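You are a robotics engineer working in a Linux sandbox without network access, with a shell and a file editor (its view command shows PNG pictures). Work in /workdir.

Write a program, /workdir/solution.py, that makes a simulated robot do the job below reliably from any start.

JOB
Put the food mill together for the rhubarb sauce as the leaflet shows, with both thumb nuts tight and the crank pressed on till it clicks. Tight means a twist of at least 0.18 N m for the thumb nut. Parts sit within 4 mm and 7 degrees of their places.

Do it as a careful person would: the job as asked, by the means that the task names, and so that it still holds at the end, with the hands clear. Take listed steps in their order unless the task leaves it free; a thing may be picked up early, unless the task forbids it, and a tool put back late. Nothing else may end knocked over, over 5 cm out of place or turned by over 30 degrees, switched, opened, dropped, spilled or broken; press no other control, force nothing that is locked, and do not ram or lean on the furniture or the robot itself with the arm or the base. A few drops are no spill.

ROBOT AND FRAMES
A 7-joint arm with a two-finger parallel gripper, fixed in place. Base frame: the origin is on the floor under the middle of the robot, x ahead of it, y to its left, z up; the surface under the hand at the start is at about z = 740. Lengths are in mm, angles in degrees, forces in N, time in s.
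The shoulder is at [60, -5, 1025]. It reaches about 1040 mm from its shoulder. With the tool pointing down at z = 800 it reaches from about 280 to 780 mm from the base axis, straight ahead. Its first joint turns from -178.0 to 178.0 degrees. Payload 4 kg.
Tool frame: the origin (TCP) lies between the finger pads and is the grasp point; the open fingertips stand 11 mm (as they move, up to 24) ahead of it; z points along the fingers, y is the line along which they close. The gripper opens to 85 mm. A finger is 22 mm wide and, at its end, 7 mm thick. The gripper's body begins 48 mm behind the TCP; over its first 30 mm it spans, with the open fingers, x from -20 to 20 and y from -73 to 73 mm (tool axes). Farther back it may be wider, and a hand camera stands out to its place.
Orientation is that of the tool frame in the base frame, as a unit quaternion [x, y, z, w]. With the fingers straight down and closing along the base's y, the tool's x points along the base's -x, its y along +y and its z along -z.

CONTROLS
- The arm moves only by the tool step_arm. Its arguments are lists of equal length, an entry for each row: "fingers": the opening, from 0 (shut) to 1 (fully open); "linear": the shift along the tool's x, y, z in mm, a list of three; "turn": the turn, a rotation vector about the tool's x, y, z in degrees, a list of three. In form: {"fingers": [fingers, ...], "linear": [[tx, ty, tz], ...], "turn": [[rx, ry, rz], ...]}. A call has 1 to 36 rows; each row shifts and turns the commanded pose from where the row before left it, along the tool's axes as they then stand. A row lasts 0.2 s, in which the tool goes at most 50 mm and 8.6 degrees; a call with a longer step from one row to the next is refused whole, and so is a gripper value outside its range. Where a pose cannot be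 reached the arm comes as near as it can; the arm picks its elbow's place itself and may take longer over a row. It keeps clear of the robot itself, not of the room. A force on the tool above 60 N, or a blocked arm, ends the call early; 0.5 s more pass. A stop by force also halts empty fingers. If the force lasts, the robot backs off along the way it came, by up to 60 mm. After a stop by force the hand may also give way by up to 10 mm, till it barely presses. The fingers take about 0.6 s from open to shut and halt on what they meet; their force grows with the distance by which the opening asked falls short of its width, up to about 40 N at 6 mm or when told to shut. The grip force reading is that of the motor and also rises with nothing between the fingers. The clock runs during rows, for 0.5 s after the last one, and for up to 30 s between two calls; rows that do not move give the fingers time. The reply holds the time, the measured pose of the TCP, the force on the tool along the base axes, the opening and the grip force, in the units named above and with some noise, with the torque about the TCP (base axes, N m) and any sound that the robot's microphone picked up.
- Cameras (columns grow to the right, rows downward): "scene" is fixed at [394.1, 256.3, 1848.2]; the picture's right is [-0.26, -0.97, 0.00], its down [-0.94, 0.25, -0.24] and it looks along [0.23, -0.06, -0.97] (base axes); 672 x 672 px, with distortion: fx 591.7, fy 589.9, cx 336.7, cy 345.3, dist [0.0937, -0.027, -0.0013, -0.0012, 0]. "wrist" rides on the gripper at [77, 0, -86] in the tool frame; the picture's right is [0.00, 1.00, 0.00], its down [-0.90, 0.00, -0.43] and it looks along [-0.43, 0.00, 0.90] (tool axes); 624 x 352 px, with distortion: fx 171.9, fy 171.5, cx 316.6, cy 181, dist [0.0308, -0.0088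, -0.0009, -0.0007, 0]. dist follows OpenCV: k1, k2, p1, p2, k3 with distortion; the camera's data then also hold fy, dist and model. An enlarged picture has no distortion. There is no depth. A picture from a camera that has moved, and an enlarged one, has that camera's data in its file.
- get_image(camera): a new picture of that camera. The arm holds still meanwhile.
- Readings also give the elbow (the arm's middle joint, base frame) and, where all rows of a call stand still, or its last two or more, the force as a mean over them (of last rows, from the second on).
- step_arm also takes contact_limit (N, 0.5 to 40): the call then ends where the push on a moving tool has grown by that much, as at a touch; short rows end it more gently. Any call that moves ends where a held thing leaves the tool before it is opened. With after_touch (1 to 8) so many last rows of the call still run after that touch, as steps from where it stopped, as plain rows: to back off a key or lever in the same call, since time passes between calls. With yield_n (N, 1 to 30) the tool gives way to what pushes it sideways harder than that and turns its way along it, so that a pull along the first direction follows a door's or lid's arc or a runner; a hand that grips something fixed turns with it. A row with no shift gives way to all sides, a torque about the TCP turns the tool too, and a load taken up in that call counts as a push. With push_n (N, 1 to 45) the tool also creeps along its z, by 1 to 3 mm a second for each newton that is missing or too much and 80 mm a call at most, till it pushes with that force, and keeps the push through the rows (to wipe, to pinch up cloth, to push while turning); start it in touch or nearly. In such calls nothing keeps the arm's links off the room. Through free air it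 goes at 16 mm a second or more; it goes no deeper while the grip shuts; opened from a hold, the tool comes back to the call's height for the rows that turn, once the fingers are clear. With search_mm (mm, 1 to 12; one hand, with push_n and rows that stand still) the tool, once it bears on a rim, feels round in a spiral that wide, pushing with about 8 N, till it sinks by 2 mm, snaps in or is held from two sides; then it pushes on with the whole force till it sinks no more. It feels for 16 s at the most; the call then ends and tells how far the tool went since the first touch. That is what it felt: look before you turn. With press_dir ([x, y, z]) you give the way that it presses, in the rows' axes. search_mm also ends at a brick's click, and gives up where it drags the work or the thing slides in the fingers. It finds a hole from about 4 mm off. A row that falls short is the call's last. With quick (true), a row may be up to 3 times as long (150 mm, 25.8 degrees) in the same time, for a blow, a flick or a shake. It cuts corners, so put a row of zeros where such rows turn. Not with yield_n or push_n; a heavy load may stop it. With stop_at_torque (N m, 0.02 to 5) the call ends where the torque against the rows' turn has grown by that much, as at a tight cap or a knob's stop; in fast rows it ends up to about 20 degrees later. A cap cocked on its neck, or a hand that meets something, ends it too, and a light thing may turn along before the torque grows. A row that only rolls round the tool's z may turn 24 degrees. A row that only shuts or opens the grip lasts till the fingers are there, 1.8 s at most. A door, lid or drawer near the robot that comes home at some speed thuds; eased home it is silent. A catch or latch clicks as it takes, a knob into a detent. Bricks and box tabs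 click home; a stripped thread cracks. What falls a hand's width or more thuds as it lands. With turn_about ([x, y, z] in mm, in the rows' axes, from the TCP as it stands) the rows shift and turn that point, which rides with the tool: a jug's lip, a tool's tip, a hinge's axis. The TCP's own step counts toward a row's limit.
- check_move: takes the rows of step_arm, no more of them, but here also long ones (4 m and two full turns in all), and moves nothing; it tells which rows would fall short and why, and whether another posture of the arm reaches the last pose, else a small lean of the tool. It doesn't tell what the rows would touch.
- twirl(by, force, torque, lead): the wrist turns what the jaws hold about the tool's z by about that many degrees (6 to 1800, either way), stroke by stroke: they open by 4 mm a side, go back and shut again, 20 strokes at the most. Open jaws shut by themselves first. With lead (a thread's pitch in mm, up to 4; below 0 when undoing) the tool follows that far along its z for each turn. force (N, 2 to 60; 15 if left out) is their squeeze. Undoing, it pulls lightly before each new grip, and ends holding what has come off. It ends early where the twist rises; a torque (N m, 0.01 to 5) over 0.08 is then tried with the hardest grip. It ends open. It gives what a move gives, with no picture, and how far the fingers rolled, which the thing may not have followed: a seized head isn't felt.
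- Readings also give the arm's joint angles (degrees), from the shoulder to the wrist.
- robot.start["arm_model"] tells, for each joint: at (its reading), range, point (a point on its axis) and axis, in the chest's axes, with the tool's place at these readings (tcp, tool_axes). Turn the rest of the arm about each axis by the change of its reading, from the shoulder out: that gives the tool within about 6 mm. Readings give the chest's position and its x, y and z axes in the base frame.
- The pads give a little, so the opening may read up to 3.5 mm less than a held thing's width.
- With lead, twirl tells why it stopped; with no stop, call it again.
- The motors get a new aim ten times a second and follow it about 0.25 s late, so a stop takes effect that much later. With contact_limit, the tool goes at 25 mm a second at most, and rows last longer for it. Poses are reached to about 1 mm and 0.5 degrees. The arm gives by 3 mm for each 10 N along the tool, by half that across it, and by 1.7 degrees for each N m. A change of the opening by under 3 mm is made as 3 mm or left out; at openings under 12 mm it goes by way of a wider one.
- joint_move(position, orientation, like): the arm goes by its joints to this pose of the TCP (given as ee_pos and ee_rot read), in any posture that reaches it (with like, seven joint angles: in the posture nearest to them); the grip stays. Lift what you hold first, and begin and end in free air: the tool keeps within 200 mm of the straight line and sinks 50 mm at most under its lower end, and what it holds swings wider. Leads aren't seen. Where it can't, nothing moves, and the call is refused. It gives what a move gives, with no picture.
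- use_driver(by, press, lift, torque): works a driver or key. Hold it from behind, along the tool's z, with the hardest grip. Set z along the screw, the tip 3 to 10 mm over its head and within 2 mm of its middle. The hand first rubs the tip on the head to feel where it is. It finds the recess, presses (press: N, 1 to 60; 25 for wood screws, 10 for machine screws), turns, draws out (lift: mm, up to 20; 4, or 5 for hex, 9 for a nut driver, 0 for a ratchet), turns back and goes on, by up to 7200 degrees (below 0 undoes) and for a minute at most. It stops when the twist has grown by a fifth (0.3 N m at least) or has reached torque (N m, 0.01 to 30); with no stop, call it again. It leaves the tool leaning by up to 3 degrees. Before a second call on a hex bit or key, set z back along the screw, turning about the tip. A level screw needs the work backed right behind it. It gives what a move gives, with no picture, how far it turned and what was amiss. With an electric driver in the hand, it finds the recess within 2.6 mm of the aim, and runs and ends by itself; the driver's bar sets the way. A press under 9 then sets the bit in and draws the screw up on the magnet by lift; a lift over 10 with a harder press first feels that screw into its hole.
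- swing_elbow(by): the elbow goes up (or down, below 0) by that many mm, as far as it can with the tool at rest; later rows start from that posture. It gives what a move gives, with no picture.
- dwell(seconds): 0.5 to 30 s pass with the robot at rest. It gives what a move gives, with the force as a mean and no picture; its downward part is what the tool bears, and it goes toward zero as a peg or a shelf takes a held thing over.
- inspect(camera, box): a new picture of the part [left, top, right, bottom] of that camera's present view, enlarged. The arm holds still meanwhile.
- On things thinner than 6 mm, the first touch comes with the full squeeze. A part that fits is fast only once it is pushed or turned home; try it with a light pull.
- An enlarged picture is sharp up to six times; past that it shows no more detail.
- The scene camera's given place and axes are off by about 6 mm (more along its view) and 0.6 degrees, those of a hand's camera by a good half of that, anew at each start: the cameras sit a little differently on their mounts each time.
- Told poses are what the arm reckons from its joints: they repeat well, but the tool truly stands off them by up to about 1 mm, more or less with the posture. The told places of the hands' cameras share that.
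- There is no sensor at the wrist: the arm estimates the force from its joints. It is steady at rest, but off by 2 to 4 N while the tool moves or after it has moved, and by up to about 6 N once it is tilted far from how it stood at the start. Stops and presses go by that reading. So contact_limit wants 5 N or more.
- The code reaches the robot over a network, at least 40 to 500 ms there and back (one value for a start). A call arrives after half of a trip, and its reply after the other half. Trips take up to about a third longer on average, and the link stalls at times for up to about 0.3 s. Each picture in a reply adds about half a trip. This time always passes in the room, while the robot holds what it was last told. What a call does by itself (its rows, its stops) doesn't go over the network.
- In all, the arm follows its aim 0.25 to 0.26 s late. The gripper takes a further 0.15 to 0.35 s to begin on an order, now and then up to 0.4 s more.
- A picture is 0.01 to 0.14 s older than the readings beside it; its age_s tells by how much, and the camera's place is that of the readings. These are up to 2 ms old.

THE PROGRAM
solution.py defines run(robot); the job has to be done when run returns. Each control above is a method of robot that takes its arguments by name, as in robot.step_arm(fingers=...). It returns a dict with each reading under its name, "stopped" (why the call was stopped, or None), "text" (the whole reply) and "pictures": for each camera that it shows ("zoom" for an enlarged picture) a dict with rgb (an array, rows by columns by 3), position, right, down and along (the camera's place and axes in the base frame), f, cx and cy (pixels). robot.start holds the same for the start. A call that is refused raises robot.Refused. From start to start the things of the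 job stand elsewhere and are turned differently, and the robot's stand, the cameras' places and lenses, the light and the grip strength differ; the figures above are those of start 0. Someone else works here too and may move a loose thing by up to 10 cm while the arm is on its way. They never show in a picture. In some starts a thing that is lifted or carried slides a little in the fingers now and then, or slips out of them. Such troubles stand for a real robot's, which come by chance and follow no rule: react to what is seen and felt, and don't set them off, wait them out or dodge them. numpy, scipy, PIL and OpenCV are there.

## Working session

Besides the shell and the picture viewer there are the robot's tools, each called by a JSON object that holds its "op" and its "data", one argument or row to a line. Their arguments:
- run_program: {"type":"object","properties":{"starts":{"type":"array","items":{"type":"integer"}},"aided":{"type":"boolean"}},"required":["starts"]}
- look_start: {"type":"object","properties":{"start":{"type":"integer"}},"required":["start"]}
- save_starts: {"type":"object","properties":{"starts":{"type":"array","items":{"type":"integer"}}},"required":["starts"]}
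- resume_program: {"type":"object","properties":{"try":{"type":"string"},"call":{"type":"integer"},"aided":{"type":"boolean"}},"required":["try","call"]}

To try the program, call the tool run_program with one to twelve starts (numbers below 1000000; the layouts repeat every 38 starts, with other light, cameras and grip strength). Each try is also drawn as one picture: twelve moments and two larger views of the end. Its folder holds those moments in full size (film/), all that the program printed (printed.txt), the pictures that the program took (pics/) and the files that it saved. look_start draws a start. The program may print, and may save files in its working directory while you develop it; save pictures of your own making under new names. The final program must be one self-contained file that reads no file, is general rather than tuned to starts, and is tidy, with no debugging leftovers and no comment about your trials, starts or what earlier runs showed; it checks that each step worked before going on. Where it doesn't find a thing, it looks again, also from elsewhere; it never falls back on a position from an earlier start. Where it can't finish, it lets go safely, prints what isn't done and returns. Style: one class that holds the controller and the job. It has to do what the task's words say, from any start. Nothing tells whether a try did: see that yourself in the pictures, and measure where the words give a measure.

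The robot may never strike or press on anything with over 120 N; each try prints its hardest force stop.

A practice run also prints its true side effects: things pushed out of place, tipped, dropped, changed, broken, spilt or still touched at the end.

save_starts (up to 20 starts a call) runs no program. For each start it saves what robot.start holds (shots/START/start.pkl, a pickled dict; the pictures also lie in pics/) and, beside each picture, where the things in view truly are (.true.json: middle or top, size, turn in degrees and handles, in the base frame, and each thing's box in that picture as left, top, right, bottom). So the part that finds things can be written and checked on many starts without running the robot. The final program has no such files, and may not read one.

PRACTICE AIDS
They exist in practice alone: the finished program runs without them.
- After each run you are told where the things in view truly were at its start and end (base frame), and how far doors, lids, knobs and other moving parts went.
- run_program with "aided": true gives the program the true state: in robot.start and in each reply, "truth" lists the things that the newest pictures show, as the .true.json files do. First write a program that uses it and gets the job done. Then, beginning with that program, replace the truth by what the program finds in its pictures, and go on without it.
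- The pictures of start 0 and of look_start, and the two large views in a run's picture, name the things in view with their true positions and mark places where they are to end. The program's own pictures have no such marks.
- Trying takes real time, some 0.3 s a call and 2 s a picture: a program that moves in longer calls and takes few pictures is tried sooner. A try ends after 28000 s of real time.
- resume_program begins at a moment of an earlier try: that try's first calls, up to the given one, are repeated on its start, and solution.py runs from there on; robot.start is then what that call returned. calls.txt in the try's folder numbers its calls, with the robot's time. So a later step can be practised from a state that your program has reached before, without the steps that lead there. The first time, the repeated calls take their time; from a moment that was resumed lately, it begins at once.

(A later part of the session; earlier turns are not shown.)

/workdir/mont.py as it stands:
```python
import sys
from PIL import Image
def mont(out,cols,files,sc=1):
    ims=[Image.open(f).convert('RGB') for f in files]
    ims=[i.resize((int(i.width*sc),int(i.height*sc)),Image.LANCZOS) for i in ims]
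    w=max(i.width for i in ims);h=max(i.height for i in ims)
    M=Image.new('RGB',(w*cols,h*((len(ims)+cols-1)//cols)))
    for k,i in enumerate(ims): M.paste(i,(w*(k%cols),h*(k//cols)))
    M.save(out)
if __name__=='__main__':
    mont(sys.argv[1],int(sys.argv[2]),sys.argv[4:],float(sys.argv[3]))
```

View /workdir/pics/a.png

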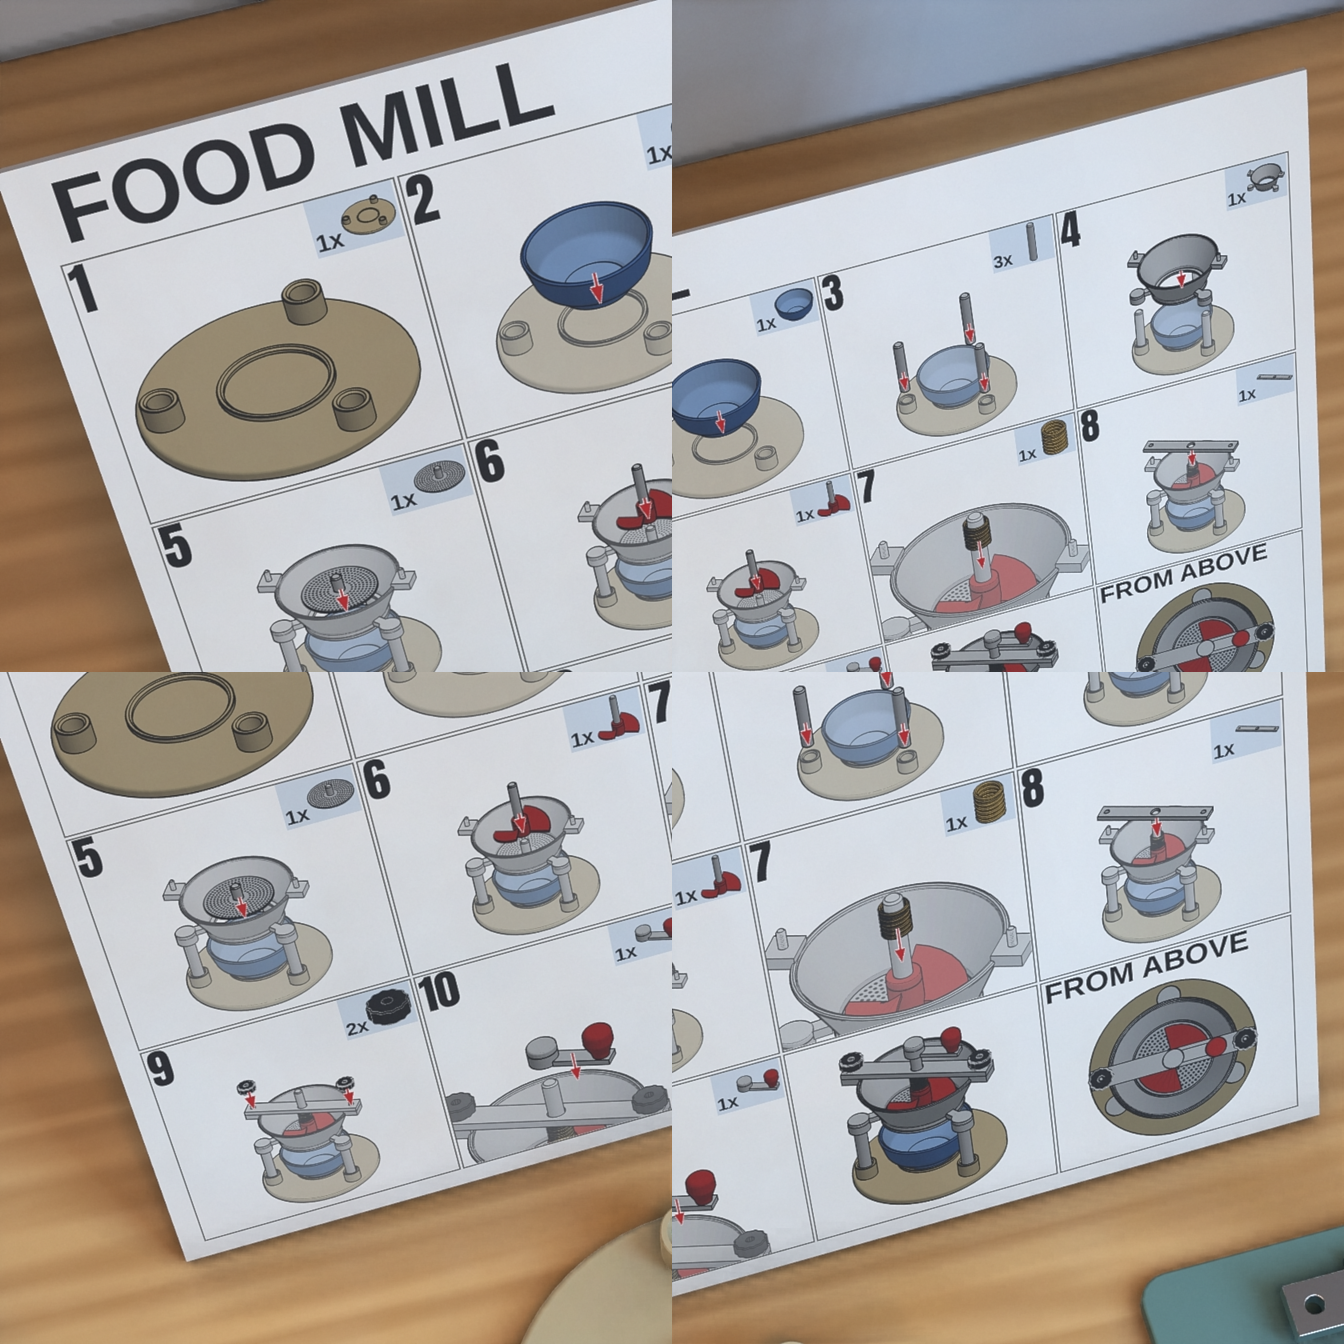

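View /workdir/pics/b.png

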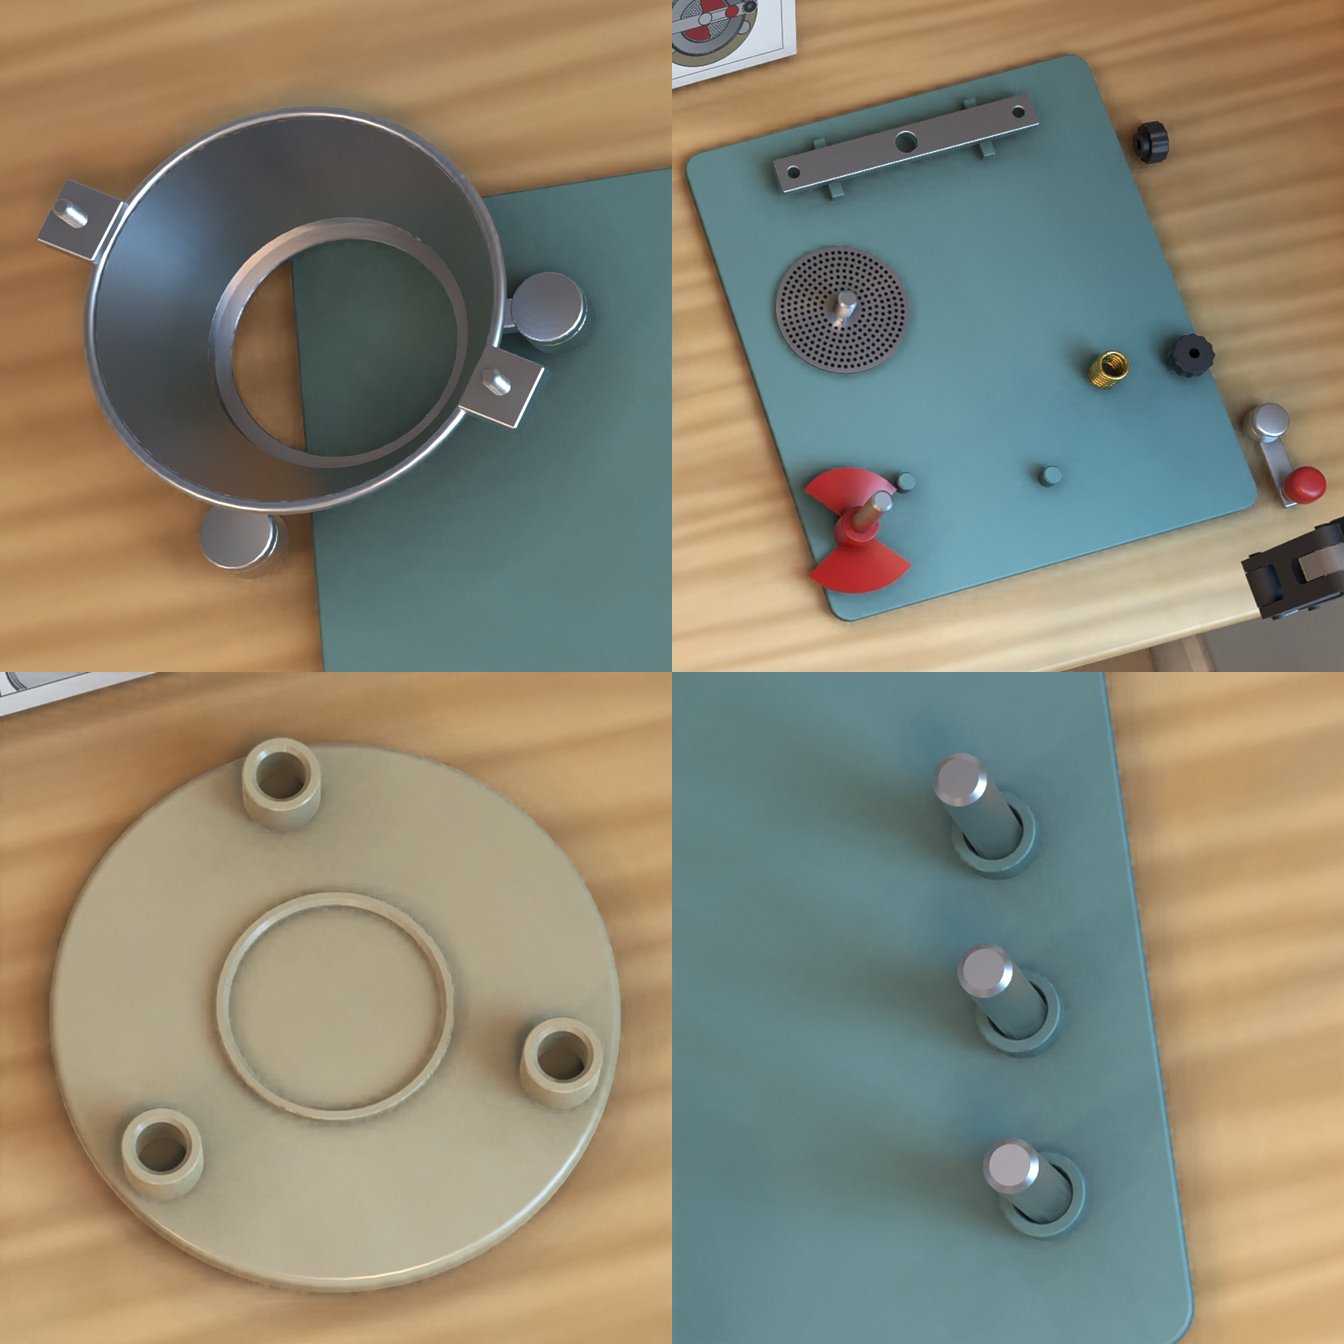

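View /workdir/pics/c.png

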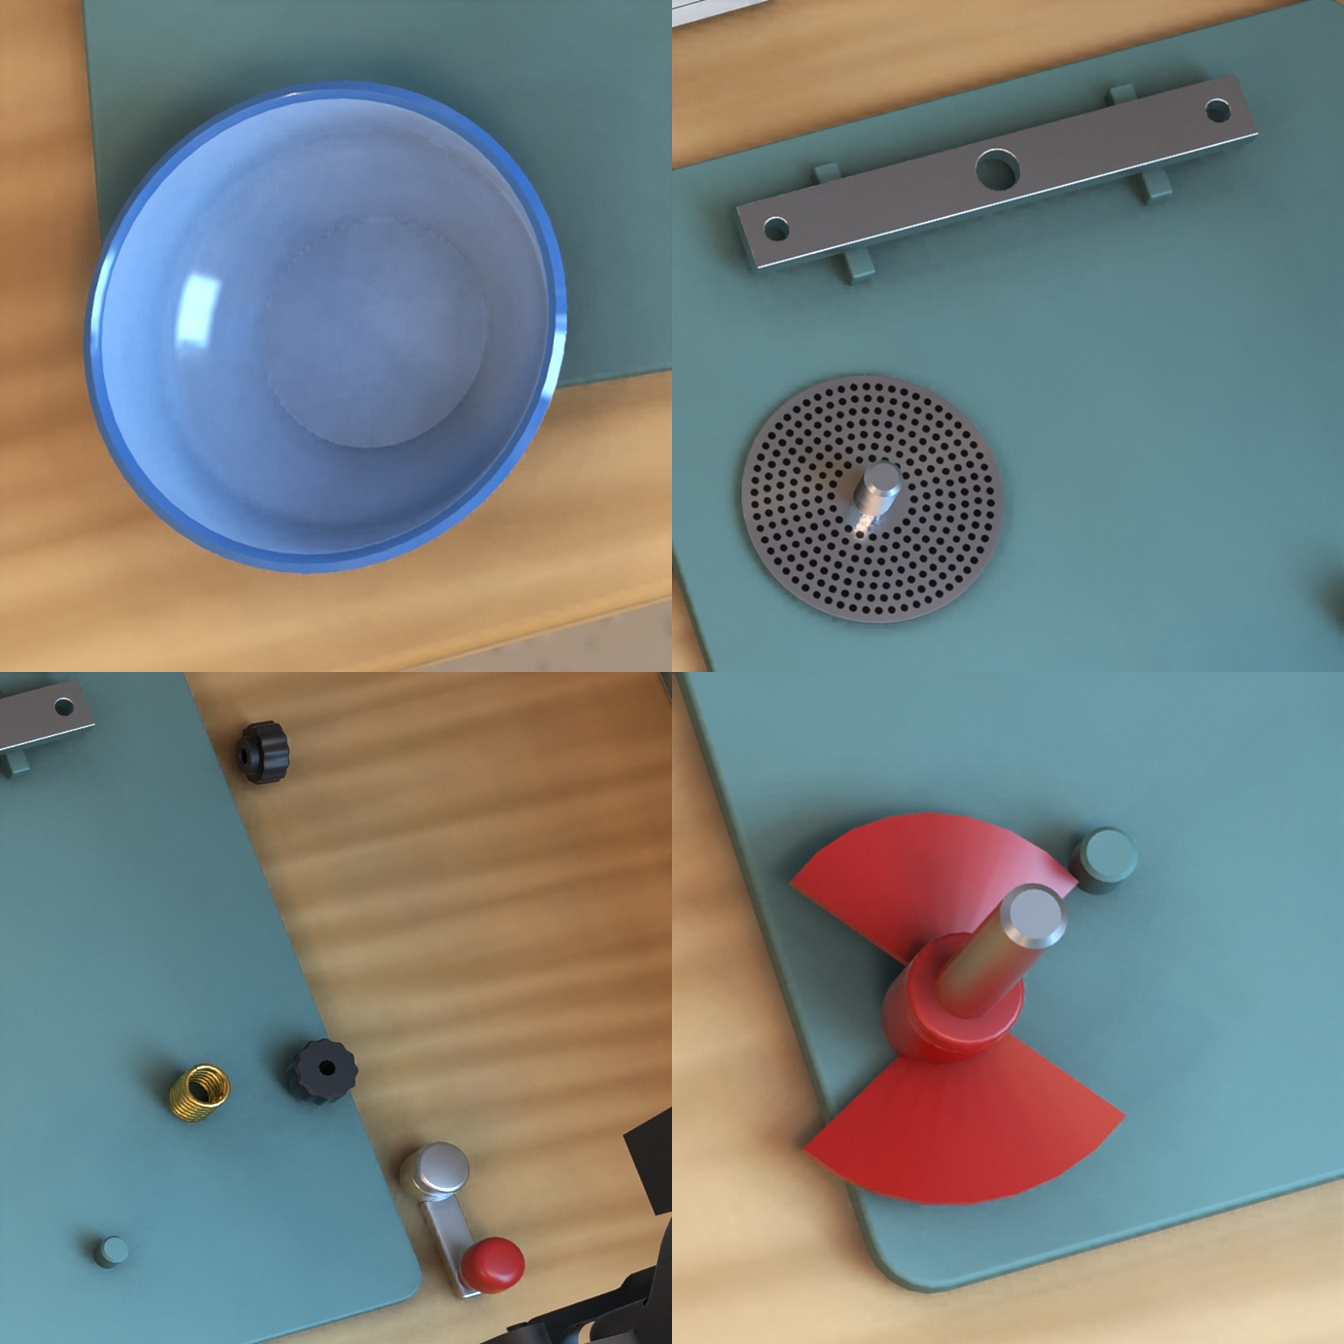

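```bash
cd /workdir; python3 - <<'E'
import json,pickle,collections
D=collections.defaultdict(list)
for s in range(20):
    t=json.load(open(f'shots/{s}/pics/000_scene.true.json'))['things']
    w=json.load(open(f'shots/{s}/pics/000_wrist.true.json'))['things']
    seen=set()
    for src,L in (('',t),('W',w)):
      for o in L:
        k=(o['name'],tuple(o['centre']))
        if k in seen: continue
        seen.add(k)
        D[o['name']].append((s,src,o))
for n,L in D.items():
    print(n,len(L),set(tuple(o['size']) for s,_,o in L))
    if n=='mill leg': L=[l for i,l in enumerate(L) if l[2]['tilt']!=0 or i%3==0 or l[2]['foot_top_z'][0]!=748]
    print('  '+'; '.join(f"{s}{src}:{o['centre'][0]:.0f},{o['centre'][1]:.0f},z{o['foot_top_z'][0]:.0f} y{o['yaw']:.0f}"+(f" T{o['tilt']}" if o['tilt'] else '') for s,src,o in L))
for s in range(20):
    p=pickle.load(open(f'shots/{s}/start.pkl','rb'))
    c=p['pictures']['scene'];w=p['pictures']['wrist']
    print(s,p['ee_pos'],p['chest position'],c['position'],c['along'],c['f'],w['f'],w['rgb'].shape,w['position']-p['ee_pos'])
print(p.keys(),c.keys())
E
python3 mont.py pics/a.png 3 0.9 shots/{1,2,3,4,5,6}/pics/000_scene.png
```

```text
mill stand 20 {(172.0, 172.0, 30.0)}
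  0:734,162,z740 y-92; 1:624,215,z740 y95; 2:692,153,z740 y-166; 3:630,151,z740 y3; 4:443,270,z740 y-2; 5:546,133,z740 y-9; 6:583,104,z740 y-97; 7:526,146,z740 y29; 8:713,97,z740 y-163; 9:516,94,z740 y83; 10:703,201,z740 y-75; 11:499,194,z740 y-89; 12:585,207,z740 y12; 13:519,140,z740 y10; 14:582,256,z740 y175; 15:572,134,z740 y3; 16:667,144,z740 y98; 17:538,208,z740 y-83; 18:512,110,z740 y-88; 19:575,189,z740 y72
mill leg 60 {(14.0, 14.0, 85.0)}
  0:526,347,z748 y84; 1:544,389,z748 y95; 2:543,373,z748 y86; 3:454,320,z748 y87; 4:392,428,z748 y89; 5:458,318,z748 y98; 6:481,275,z748 y94; 7:489,330,z748 y87; 8:534,274,z748 y89; 9:408,306,z748 y96; 10:540,406,z748 y89; 11:406,407,z748 y96; 12:457,390,z748 y92; 13:477,317,z748 y87; 14:422,412,z748 y93; 15:452,327,z748 y92; 16:506,316,z748 y93; 17:440,382,z748 y93; 18:400,259,z748 y90; 19:490,360,z748 y90
sauce bowl 20 {(104.0, 101.0, 46.0)}
  0:517,523,z748 y29; 1:524,546,z748 y170; 2:531,518,z748 y-89; 3:464,485,z748 y-16; 4:413,601,z748 y83; 5:427,454,z748 y117; 6:436,408,z748 y41; 7:506,497,z748 y-112; 8:539,362,z748 y67; 9:377,490,z748 y79; 10:502,553,z748 y-60; 11:364,571,z748 y-169; 12:424,555,z748 y-55; 13:484,431,z748 y4; 14:395,534,z748 y-150; 15:428,455,z748 y171; 16:456,449,z748 y10; 17:435,555,z748 y-63; 18:368,380,z748 y-107; 19:508,509,z748 y-109
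mill pan 20 {(168.0, 147.0, 72.0)}
  0:759,547,z748 y53; 1:713,589,z748 y11; 2:709,544,z748 y-157; 3:666,495,z748 y133; 4:617,620,z748 y-144; 5:660,540,z748 y-144; 6:678,378,z748 y100; 7:695,492,z748 y120; 8:754,448,z748 y155; 9:597,441,z748 y-167; 10:734,525,z748 y78; 11:566,545,z748 y4; 12:618,582,z748 y24; 13:713,495,z748 y-39; 14:592,562,z748 y-87; 15:639,507,z748 y-48; 16:638,544,z748 y76; 17:613,611,z748 y-13; 18:578,431,z748 y-176; 19:730,534,z748 y-125
sieve disc 20 {(82.0, 82.0, 23.0)}
  0:690,-50,z748 y91; 1:681,-218,z740 y-178 T9; 2:680,-50,z748 y90; 3:580,-50,z748 y90; 4:513,96,z748 y129; 5:552,-35,z748 y168; 6:594,-60,z748 y163; 7:526,-245,z748 y32; 8:680,-100,z748 y90; 9:533,-195,z748 y104; 10:640,-65,z748 y177; 11:537,-186,z748 y29; 12:596,9,z748 y86; 13:620,-89,z748 y176; 14:564,100,z748 y175; 15:584,-139,z748 y93; 16:630,-50,z748 y90; 17:605,-52,z748 y-169; 18:538,-58,z748 y5; 19:630,0,z748 y90
mill paddle 20 {(76.0, 76.0, 91.0)}
  0:554,-12,z748 y118; 1:515,61,z748 y0; 2:531,-23,z748 y-13; 3:415,-33,z748 y-7; 4:373,78,z748 y125; 5:385,-70,z727 y17 T21; 6:543,-268,z748 y95; 7:483,-32,z746 y-95 T3; 8:542,-81,z748 y-171; 9:363,-89,z748 y94; 10:507,4,z748 y-156; 11:360,0,z748 y18; 12:420,73,z748 y173; 13:456,-29,z748 y155; 14:365,4,z726 y-41 T24; 15:403,4,z748 y52; 16:515,-50,z748 y-90; 17:382,-19,z721 y-100 T30; 18:370,-42,z748 y-100; 19:515,0,z748 y-90
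mill spring 20 {(19.0, 18.0, 22.0)}
  0:608,-191,z748 y10; 1:569,-201,z748 y-95; 2:467,-125,z737 y-99 T90; 3:635,-241,z748 y-173; 4:629,114,z748 y-115; 5:413,-205,z748 y-41; 6:464,-109,z748 y62; 7:551,-161,z748 y85; 8:713,-183,z748 y-80; 9:340,-295,z740 y-89 T90; 10:645,-187,z748 y94; 11:455,-201,z748 y127; 12:442,-132,z748 y-87; 13:540,-154,z748 y-29; 14:531,26,z748 y47; 15:384,-227,z740 y-52; 16:427,-69,z736 y-90 T90; 17:560,-216,z748 y89; 18:428,-196,z748 y-80; 19:596,-84,z748 y-65
mill bridge 20 {(168.0, 22.0, 7.0)}
  0:780,-118,z756 y-89; 1:770,-70,z756 y-90; 2:770,-120,z756 y-90; 3:670,-120,z756 y-90; 4:622,-18,z756 y-88; 5:684,-121,z756 y-89; 6:720,-170,z756 y-90; 7:720,-120,z756 y-90; 8:770,-170,z756 y-90; 9:636,-189,z756 y-89; 10:775,-68,z756 y-89; 11:620,-70,z756 y-90; 12:680,-67,z756 y-94; 13:722,-123,z756 y-90; 14:670,-20,z756 y-90; 15:670,-120,z756 y-90; 16:720,-120,z756 y-90; 17:688,-96,z756 y-90; 18:620,-170,z756 y-90; 19:720,-70,z756 y-90
thumb nut 40 {(26.0, 26.0, 15.0)}
  0:604,-243,z748 y-78; 0:744,-269,z735 y175 T90; 1:610,-193,z748 y-108; 1:585,-141,z748 y-119; 2:538,-268,z740 y121; 2:562,-189,z748 y-13; 3:620,-150,z748 y131; 3:386,-112,z738 y176 T15; 4:509,-150,z748 y54; 4:490,-52,z748 y59; 5:534,-267,z734 y-120 T48; 5:591,-113,z748 y-68; 6:458,-292,z748 y66; 6:620,-318,z740 y-65; 7:448,-116,z748 y-17; 7:631,-164,z748 y87; 8:722,-301,z748 y88; 8:650,-314,z737 y35 T15; 9:354,-211,z734 y-33 T47; 9:419,-230,z748 y155; 10:669,49,z748 y-52; 10:581,-200,z748 y-133; 11:516,75,z738 y169 T15; 11:481,5,z748 y-177; 12:530,-71,z748 y-149; 12:381,-151,z740 y22; 13:430,-119,z740 y90; 13:497,-197,z748 y121; 14:553,-151,z748 y-148; 14:459,-170,z740 y22; 15:581,-263,z735 y-8 T43; 15:468,-262,z735 y-70 T49; 16:534,-266,z738 y-27 T14; 16:450,-123,z748 y-138; 17:487,79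,z740 y3; 17:535,77,z740 y-52; 18:359,-188,z748 y-49; 18:475,-320,z740 y76; 19:437,43,z734 y150 T45; 19:432,-113,z740 y-172
mill crank 20 {(66.0, 22.0, 33.0)}
  0:532,-276,z740 y-179; 1:484,-101,z736 y89 T62; 2:672,-231,z743 y-107 T79; 3:501,-145,z744 y-51 T81; 4:339,-56,z739 y62 T73; 5:611,-275,z735 y17 T103; 6:604,-186,z744 y-148 T81; 7:743,18,z737 y136 T98; 8:632,-194,z744 y38 T81; 9:568,-302,z744 y139 T81; 10:593,23,z744 y-93 T81; 11:346,-168,z736 y-32 T97; 12:592,-76,z744 y176 T81; 13:578,-244,z746 y-41 T89; 14:621,-126,z744 y55 T81; 15:648,-247,z740 y-164 T73; 16:649,-172,z744 y-2 T81; 17:638,-216,z741 y-161 T75; 18:488,-262,z744 y-137 T81; 19:680,-211,z739 y155 T73
mill parts board 15 {(270.0, 310.0, 20.0)}
  0:660,-120,z740 y-89; 1:650,-70,z740 y-90; 2:650,-120,z740 y-90; 3:550,-120,z740 y-90; 6:600,-170,z740 y-90; 8:650,-170,z740 y-90; 9:516,-191,z740 y-89; 10:655,-72,z740 y-89; 11:500,-70,z740 y-90; 12:560,-58,z740 y-94; 13:602,-123,z740 y-90; 14:550,-20,z740 y-90; 15:550,-120,z740 y-90; 18:500,-170,z740 y-90; 19:600,-70,z740 y-90
mill pan board 5 {(270.0, 310.0, 22.0)}
  4:504,525,z740 y-91; 5:554,432,z740 y-82; 7:605,423,z740 y-93; 16:610,422,z740 y-87; 17:546,487,z740 y-87
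food mill leaflet 1 {(420.0, 193.0, 265.0)}
  9:842,94,z740 y-81
0 [437.8, -142.4, 1072.5] [0.0, 0.1, 1024.7] [ 394.1  256.3 1848.2] [ 0.2327 -0.0614 -0.9706] 591.7 171.9 (352, 624, 3) [-77.9  -0.4  84.8]
1 [483.5, -164.7, 1001.9] [0.1, -0.2, 1024.8] [ 311.8  268.6 1809.1] [ 0.3125 -0.0732 -0.9471] 559.2 171.9 (352, 624, 3) [-77.7  -0.3  85.3]
2 [431.6, -273.5, 1077.8] [0.2, 0.1, 1024.6] [ 271.   515.1 2142.2] [ 0.2489 -0.2422 -0.9378] 906.9 171.9 (352, 624, 3) [-78.   -0.3  85.1]
3 [508.6, -192.1, 1034.0] [-0.2, -0.0, 1024.8] [ 248.1  217.8 1771.7] [ 0.3487 -0.0601 -0.9353] 582.7 171.9 (352, 624, 3) [-77.9  -0.7  85.3]
4 [271.0, 333.9, 1023.1] [0.1, -0.0, 1024.8] [ 229.3  454.7 1805.5] [ 0.284  -0.1506 -0.9469] 686.7 171.9 (352, 624, 3) [-77.8  -0.7  85.2]
5 [360.8, 285.1, 999.6] [0.1, 0.0, 1024.8] [ 363.1  -31.  1838.9] [ 0.1788  0.1383 -0.9741] 693.9 171.9 (352, 624, 3) [-77.8  -0.3  85.2]
6 [477.5, -137.3, 995.5] [-0.2, 0.3, 1024.8] [ 286.5  485.1 2093.8] [ 0.2167 -0.2525 -0.943 ] 864.0 171.9 (352, 624, 3) [-77.9  -0.1  85.2]
7 [348.4, 280.4, 1062.7] [-0.0, -0.0, 1024.8] [ 255.5  -19.4 1797.3] [ 0.2482  0.0975 -0.9638] 626.8 171.9 (352, 624, 3) [-77.8   0.   85.3]
8 [459.2, -25.2, 1044.7] [0.0, -0.0, 1024.9] [ 465.6   26.2 1819.6] [ 0.236   0.0951 -0.9671] 665.0 171.9 (352, 624, 3) [-78.   -0.3  84.8]
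9 [477.4, -51.7, 1030.6] [0.1, 0.0, 1024.9] [ -33.9  917.9 1775.3] [ 0.3778 -0.5783 -0.7231] 883.9 171.9 (352, 624, 3) [-77.8  -0.5  85.2]
10 [482.5, 140.5, 1014.1] [-0.1, -0.1, 1024.8] [ 463.8  362.6 1830.6] [ 0.1288 -0.1456 -0.9809] 620.0 171.9 (352, 624, 3) [-77.7  -0.1  85.2]
11 [523.4, -146.0, 1032.0] [0.1, 0.1, 1024.8] [ 239.6  343.  1813.9] [ 0.2184 -0.1319 -0.9669] 705.6 171.9 (352, 624, 3) [-77.8  -0.4  85.2]
12 [487.9, -239.1, 1010.4] [-0.1, -0.0, 1024.8] [ 391.2   60.9 1814.9] [ 0.1096  0.1259 -0.986 ] 599.5 171.9 (352, 624, 3) [-77.6  -0.2  85.4]
13 [456.7, -56.6, 1057.1] [0.1, 0.1, 1024.7] [ 314.5  502.9 2109.5] [ 0.2079 -0.2561 -0.944 ] 906.9 171.9 (352, 624, 3) [-78.1  -0.3  85.1]
14 [413.0, -216.4, 1089.8] [0.0, 0.0, 1024.9] [ 280.5  256.8 1810.9] [ 0.2778 -0.0155 -0.9605] 654.8 171.9 (352, 624, 3) [-77.7  -0.6  85. ]
15 [493.1, 72.2, 1020.7] [0.1, 0.1, 1024.9] [ 229.3   15.  2151. ] [ 0.2365  0.0969 -0.9668] 844.6 171.9 (352, 624, 3) [-77.8  -0.3  85.2]
16 [364.7, 280.1, 1077.0] [0.1, 0.1, 1024.6] [ 377.5 -103.9 1790.3] [ 0.2051  0.2206 -0.9535] 741.9 171.9 (352, 624, 3) [-77.8  -0.2  85.2]
17 [315.1, 299.8, 989.6] [-0.1, 0.1, 1024.7] [ 215.9 -164.3 2127.8] [ 0.2428  0.234  -0.9414] 906.9 171.9 (352, 624, 3) [-77.6  -0.4  85.6]
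18 [352.8, -294.8, 1044.3] [-0.1, 0.0, 1024.8] [ 278.3 -180.9 1751. ] [ 0.2112  0.2622 -0.9416] 731.0 171.9 (352, 624, 3) [-78.    0.1  84.8]
19 [422.0, 182.8, 1056.8] [0.1, 0.0, 1024.8] [ 408.5  152.4 1827.9] [ 0.1999  0.0414 -0.9789] 630.7 171.9 (352, 624, 3) [-78.   -0.4  85.4]
dict_keys(['stopped', 'text', 'clock', 'ee_pos', 'ee_rot', 'contact_force', 'ft_torque', 'width', 'gripper_force', 'joint angles', 'elbow', 'chest position', 'chest axes', 'pictures', 'arm_model']) dict_keys(['position', 'right', 'down', 'along', 'f', 'cx', 'cy', 'fy', 'dist', 'model', 'age_s', 'rgb'])
```

View /workdir/pics/a.png

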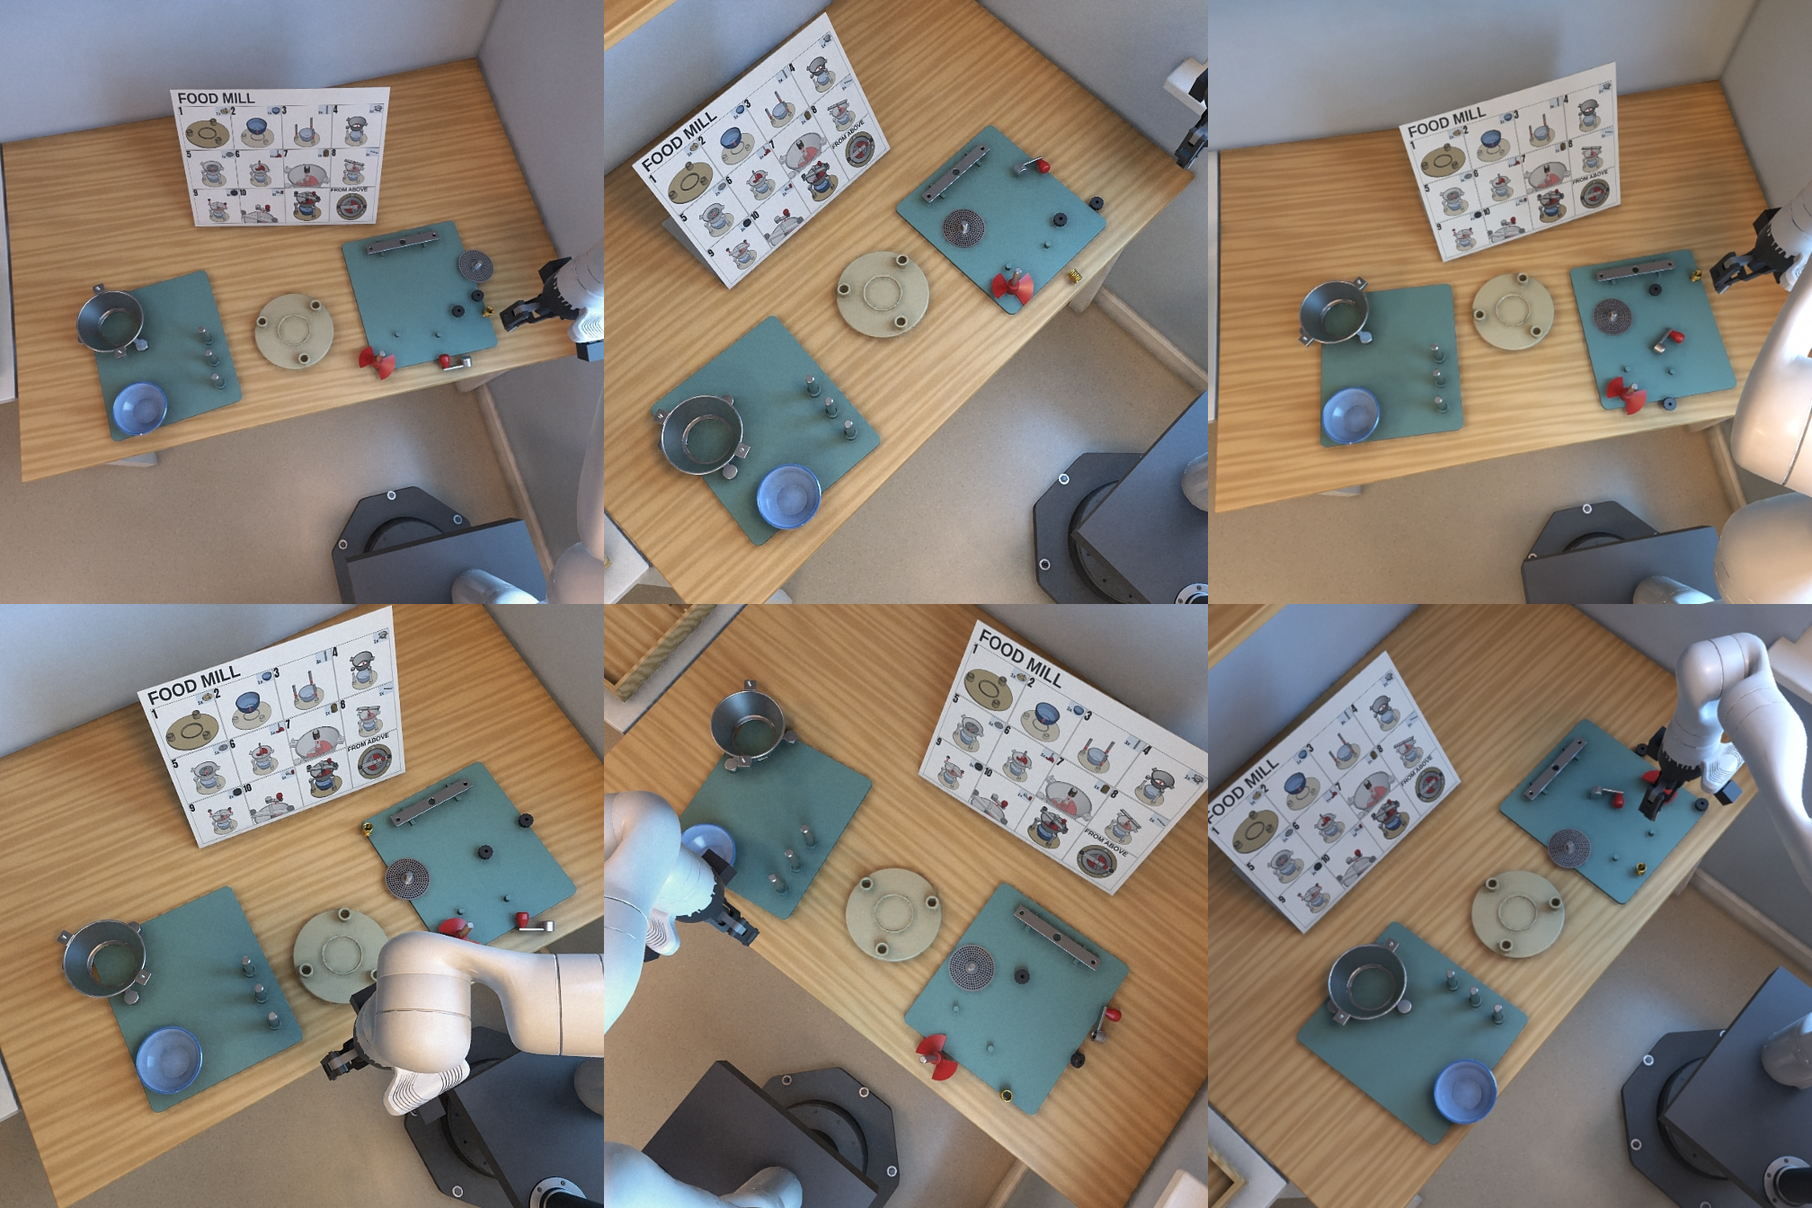

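View /workdir/runs/001_start0/film.png

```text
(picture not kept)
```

```bash
cd /workdir; cat > solution.py <<'E'
import numpy as np, cv2, pickle
def proj(c,P):
    d=np.array(P,float)-c['position']; x=d@c['right']/(d@c['along']); y=d@c['down']/(d@c['along'])
    k1,k2,p1,p2,k3=c['dist']; r=x*x+y*y; g=1+k1*r+k2*r*r
    return np.array([c['cx']+c['f']*(x*g+2*p1*x*y+p2*(r+2*x*x)), c['cy']+c['fy']*(y*g+p1*(r+2*y*y)+2*p2*x*y)]), d@c['along']
def run(robot):
    s=robot.start; c=s['pictures']['scene']
    for i,t in enumerate(s['truth']):
        if t['tilt']>0:
            u,z=proj(c,t['centre']); h=55*c['f']/z
            r=robot.inspect(camera='scene',box=[int(u[0]-h),int(u[1]-h),int(u[0]+h),int(u[1]+h)])
            im=cv2.resize(r['pictures']['zoom']['rgb'],(336,336),interpolation=cv2.INTER_AREA)[:,:,::-1].copy()
            cv2.putText(im,f"{t['name']} T{t['tilt']}",(3,15),0,.5,(0,255,255),1)
            cv2.imwrite(f"t_{t['name'][-3:]}_{i}.png",im)
E
```

```text
(no output)
```

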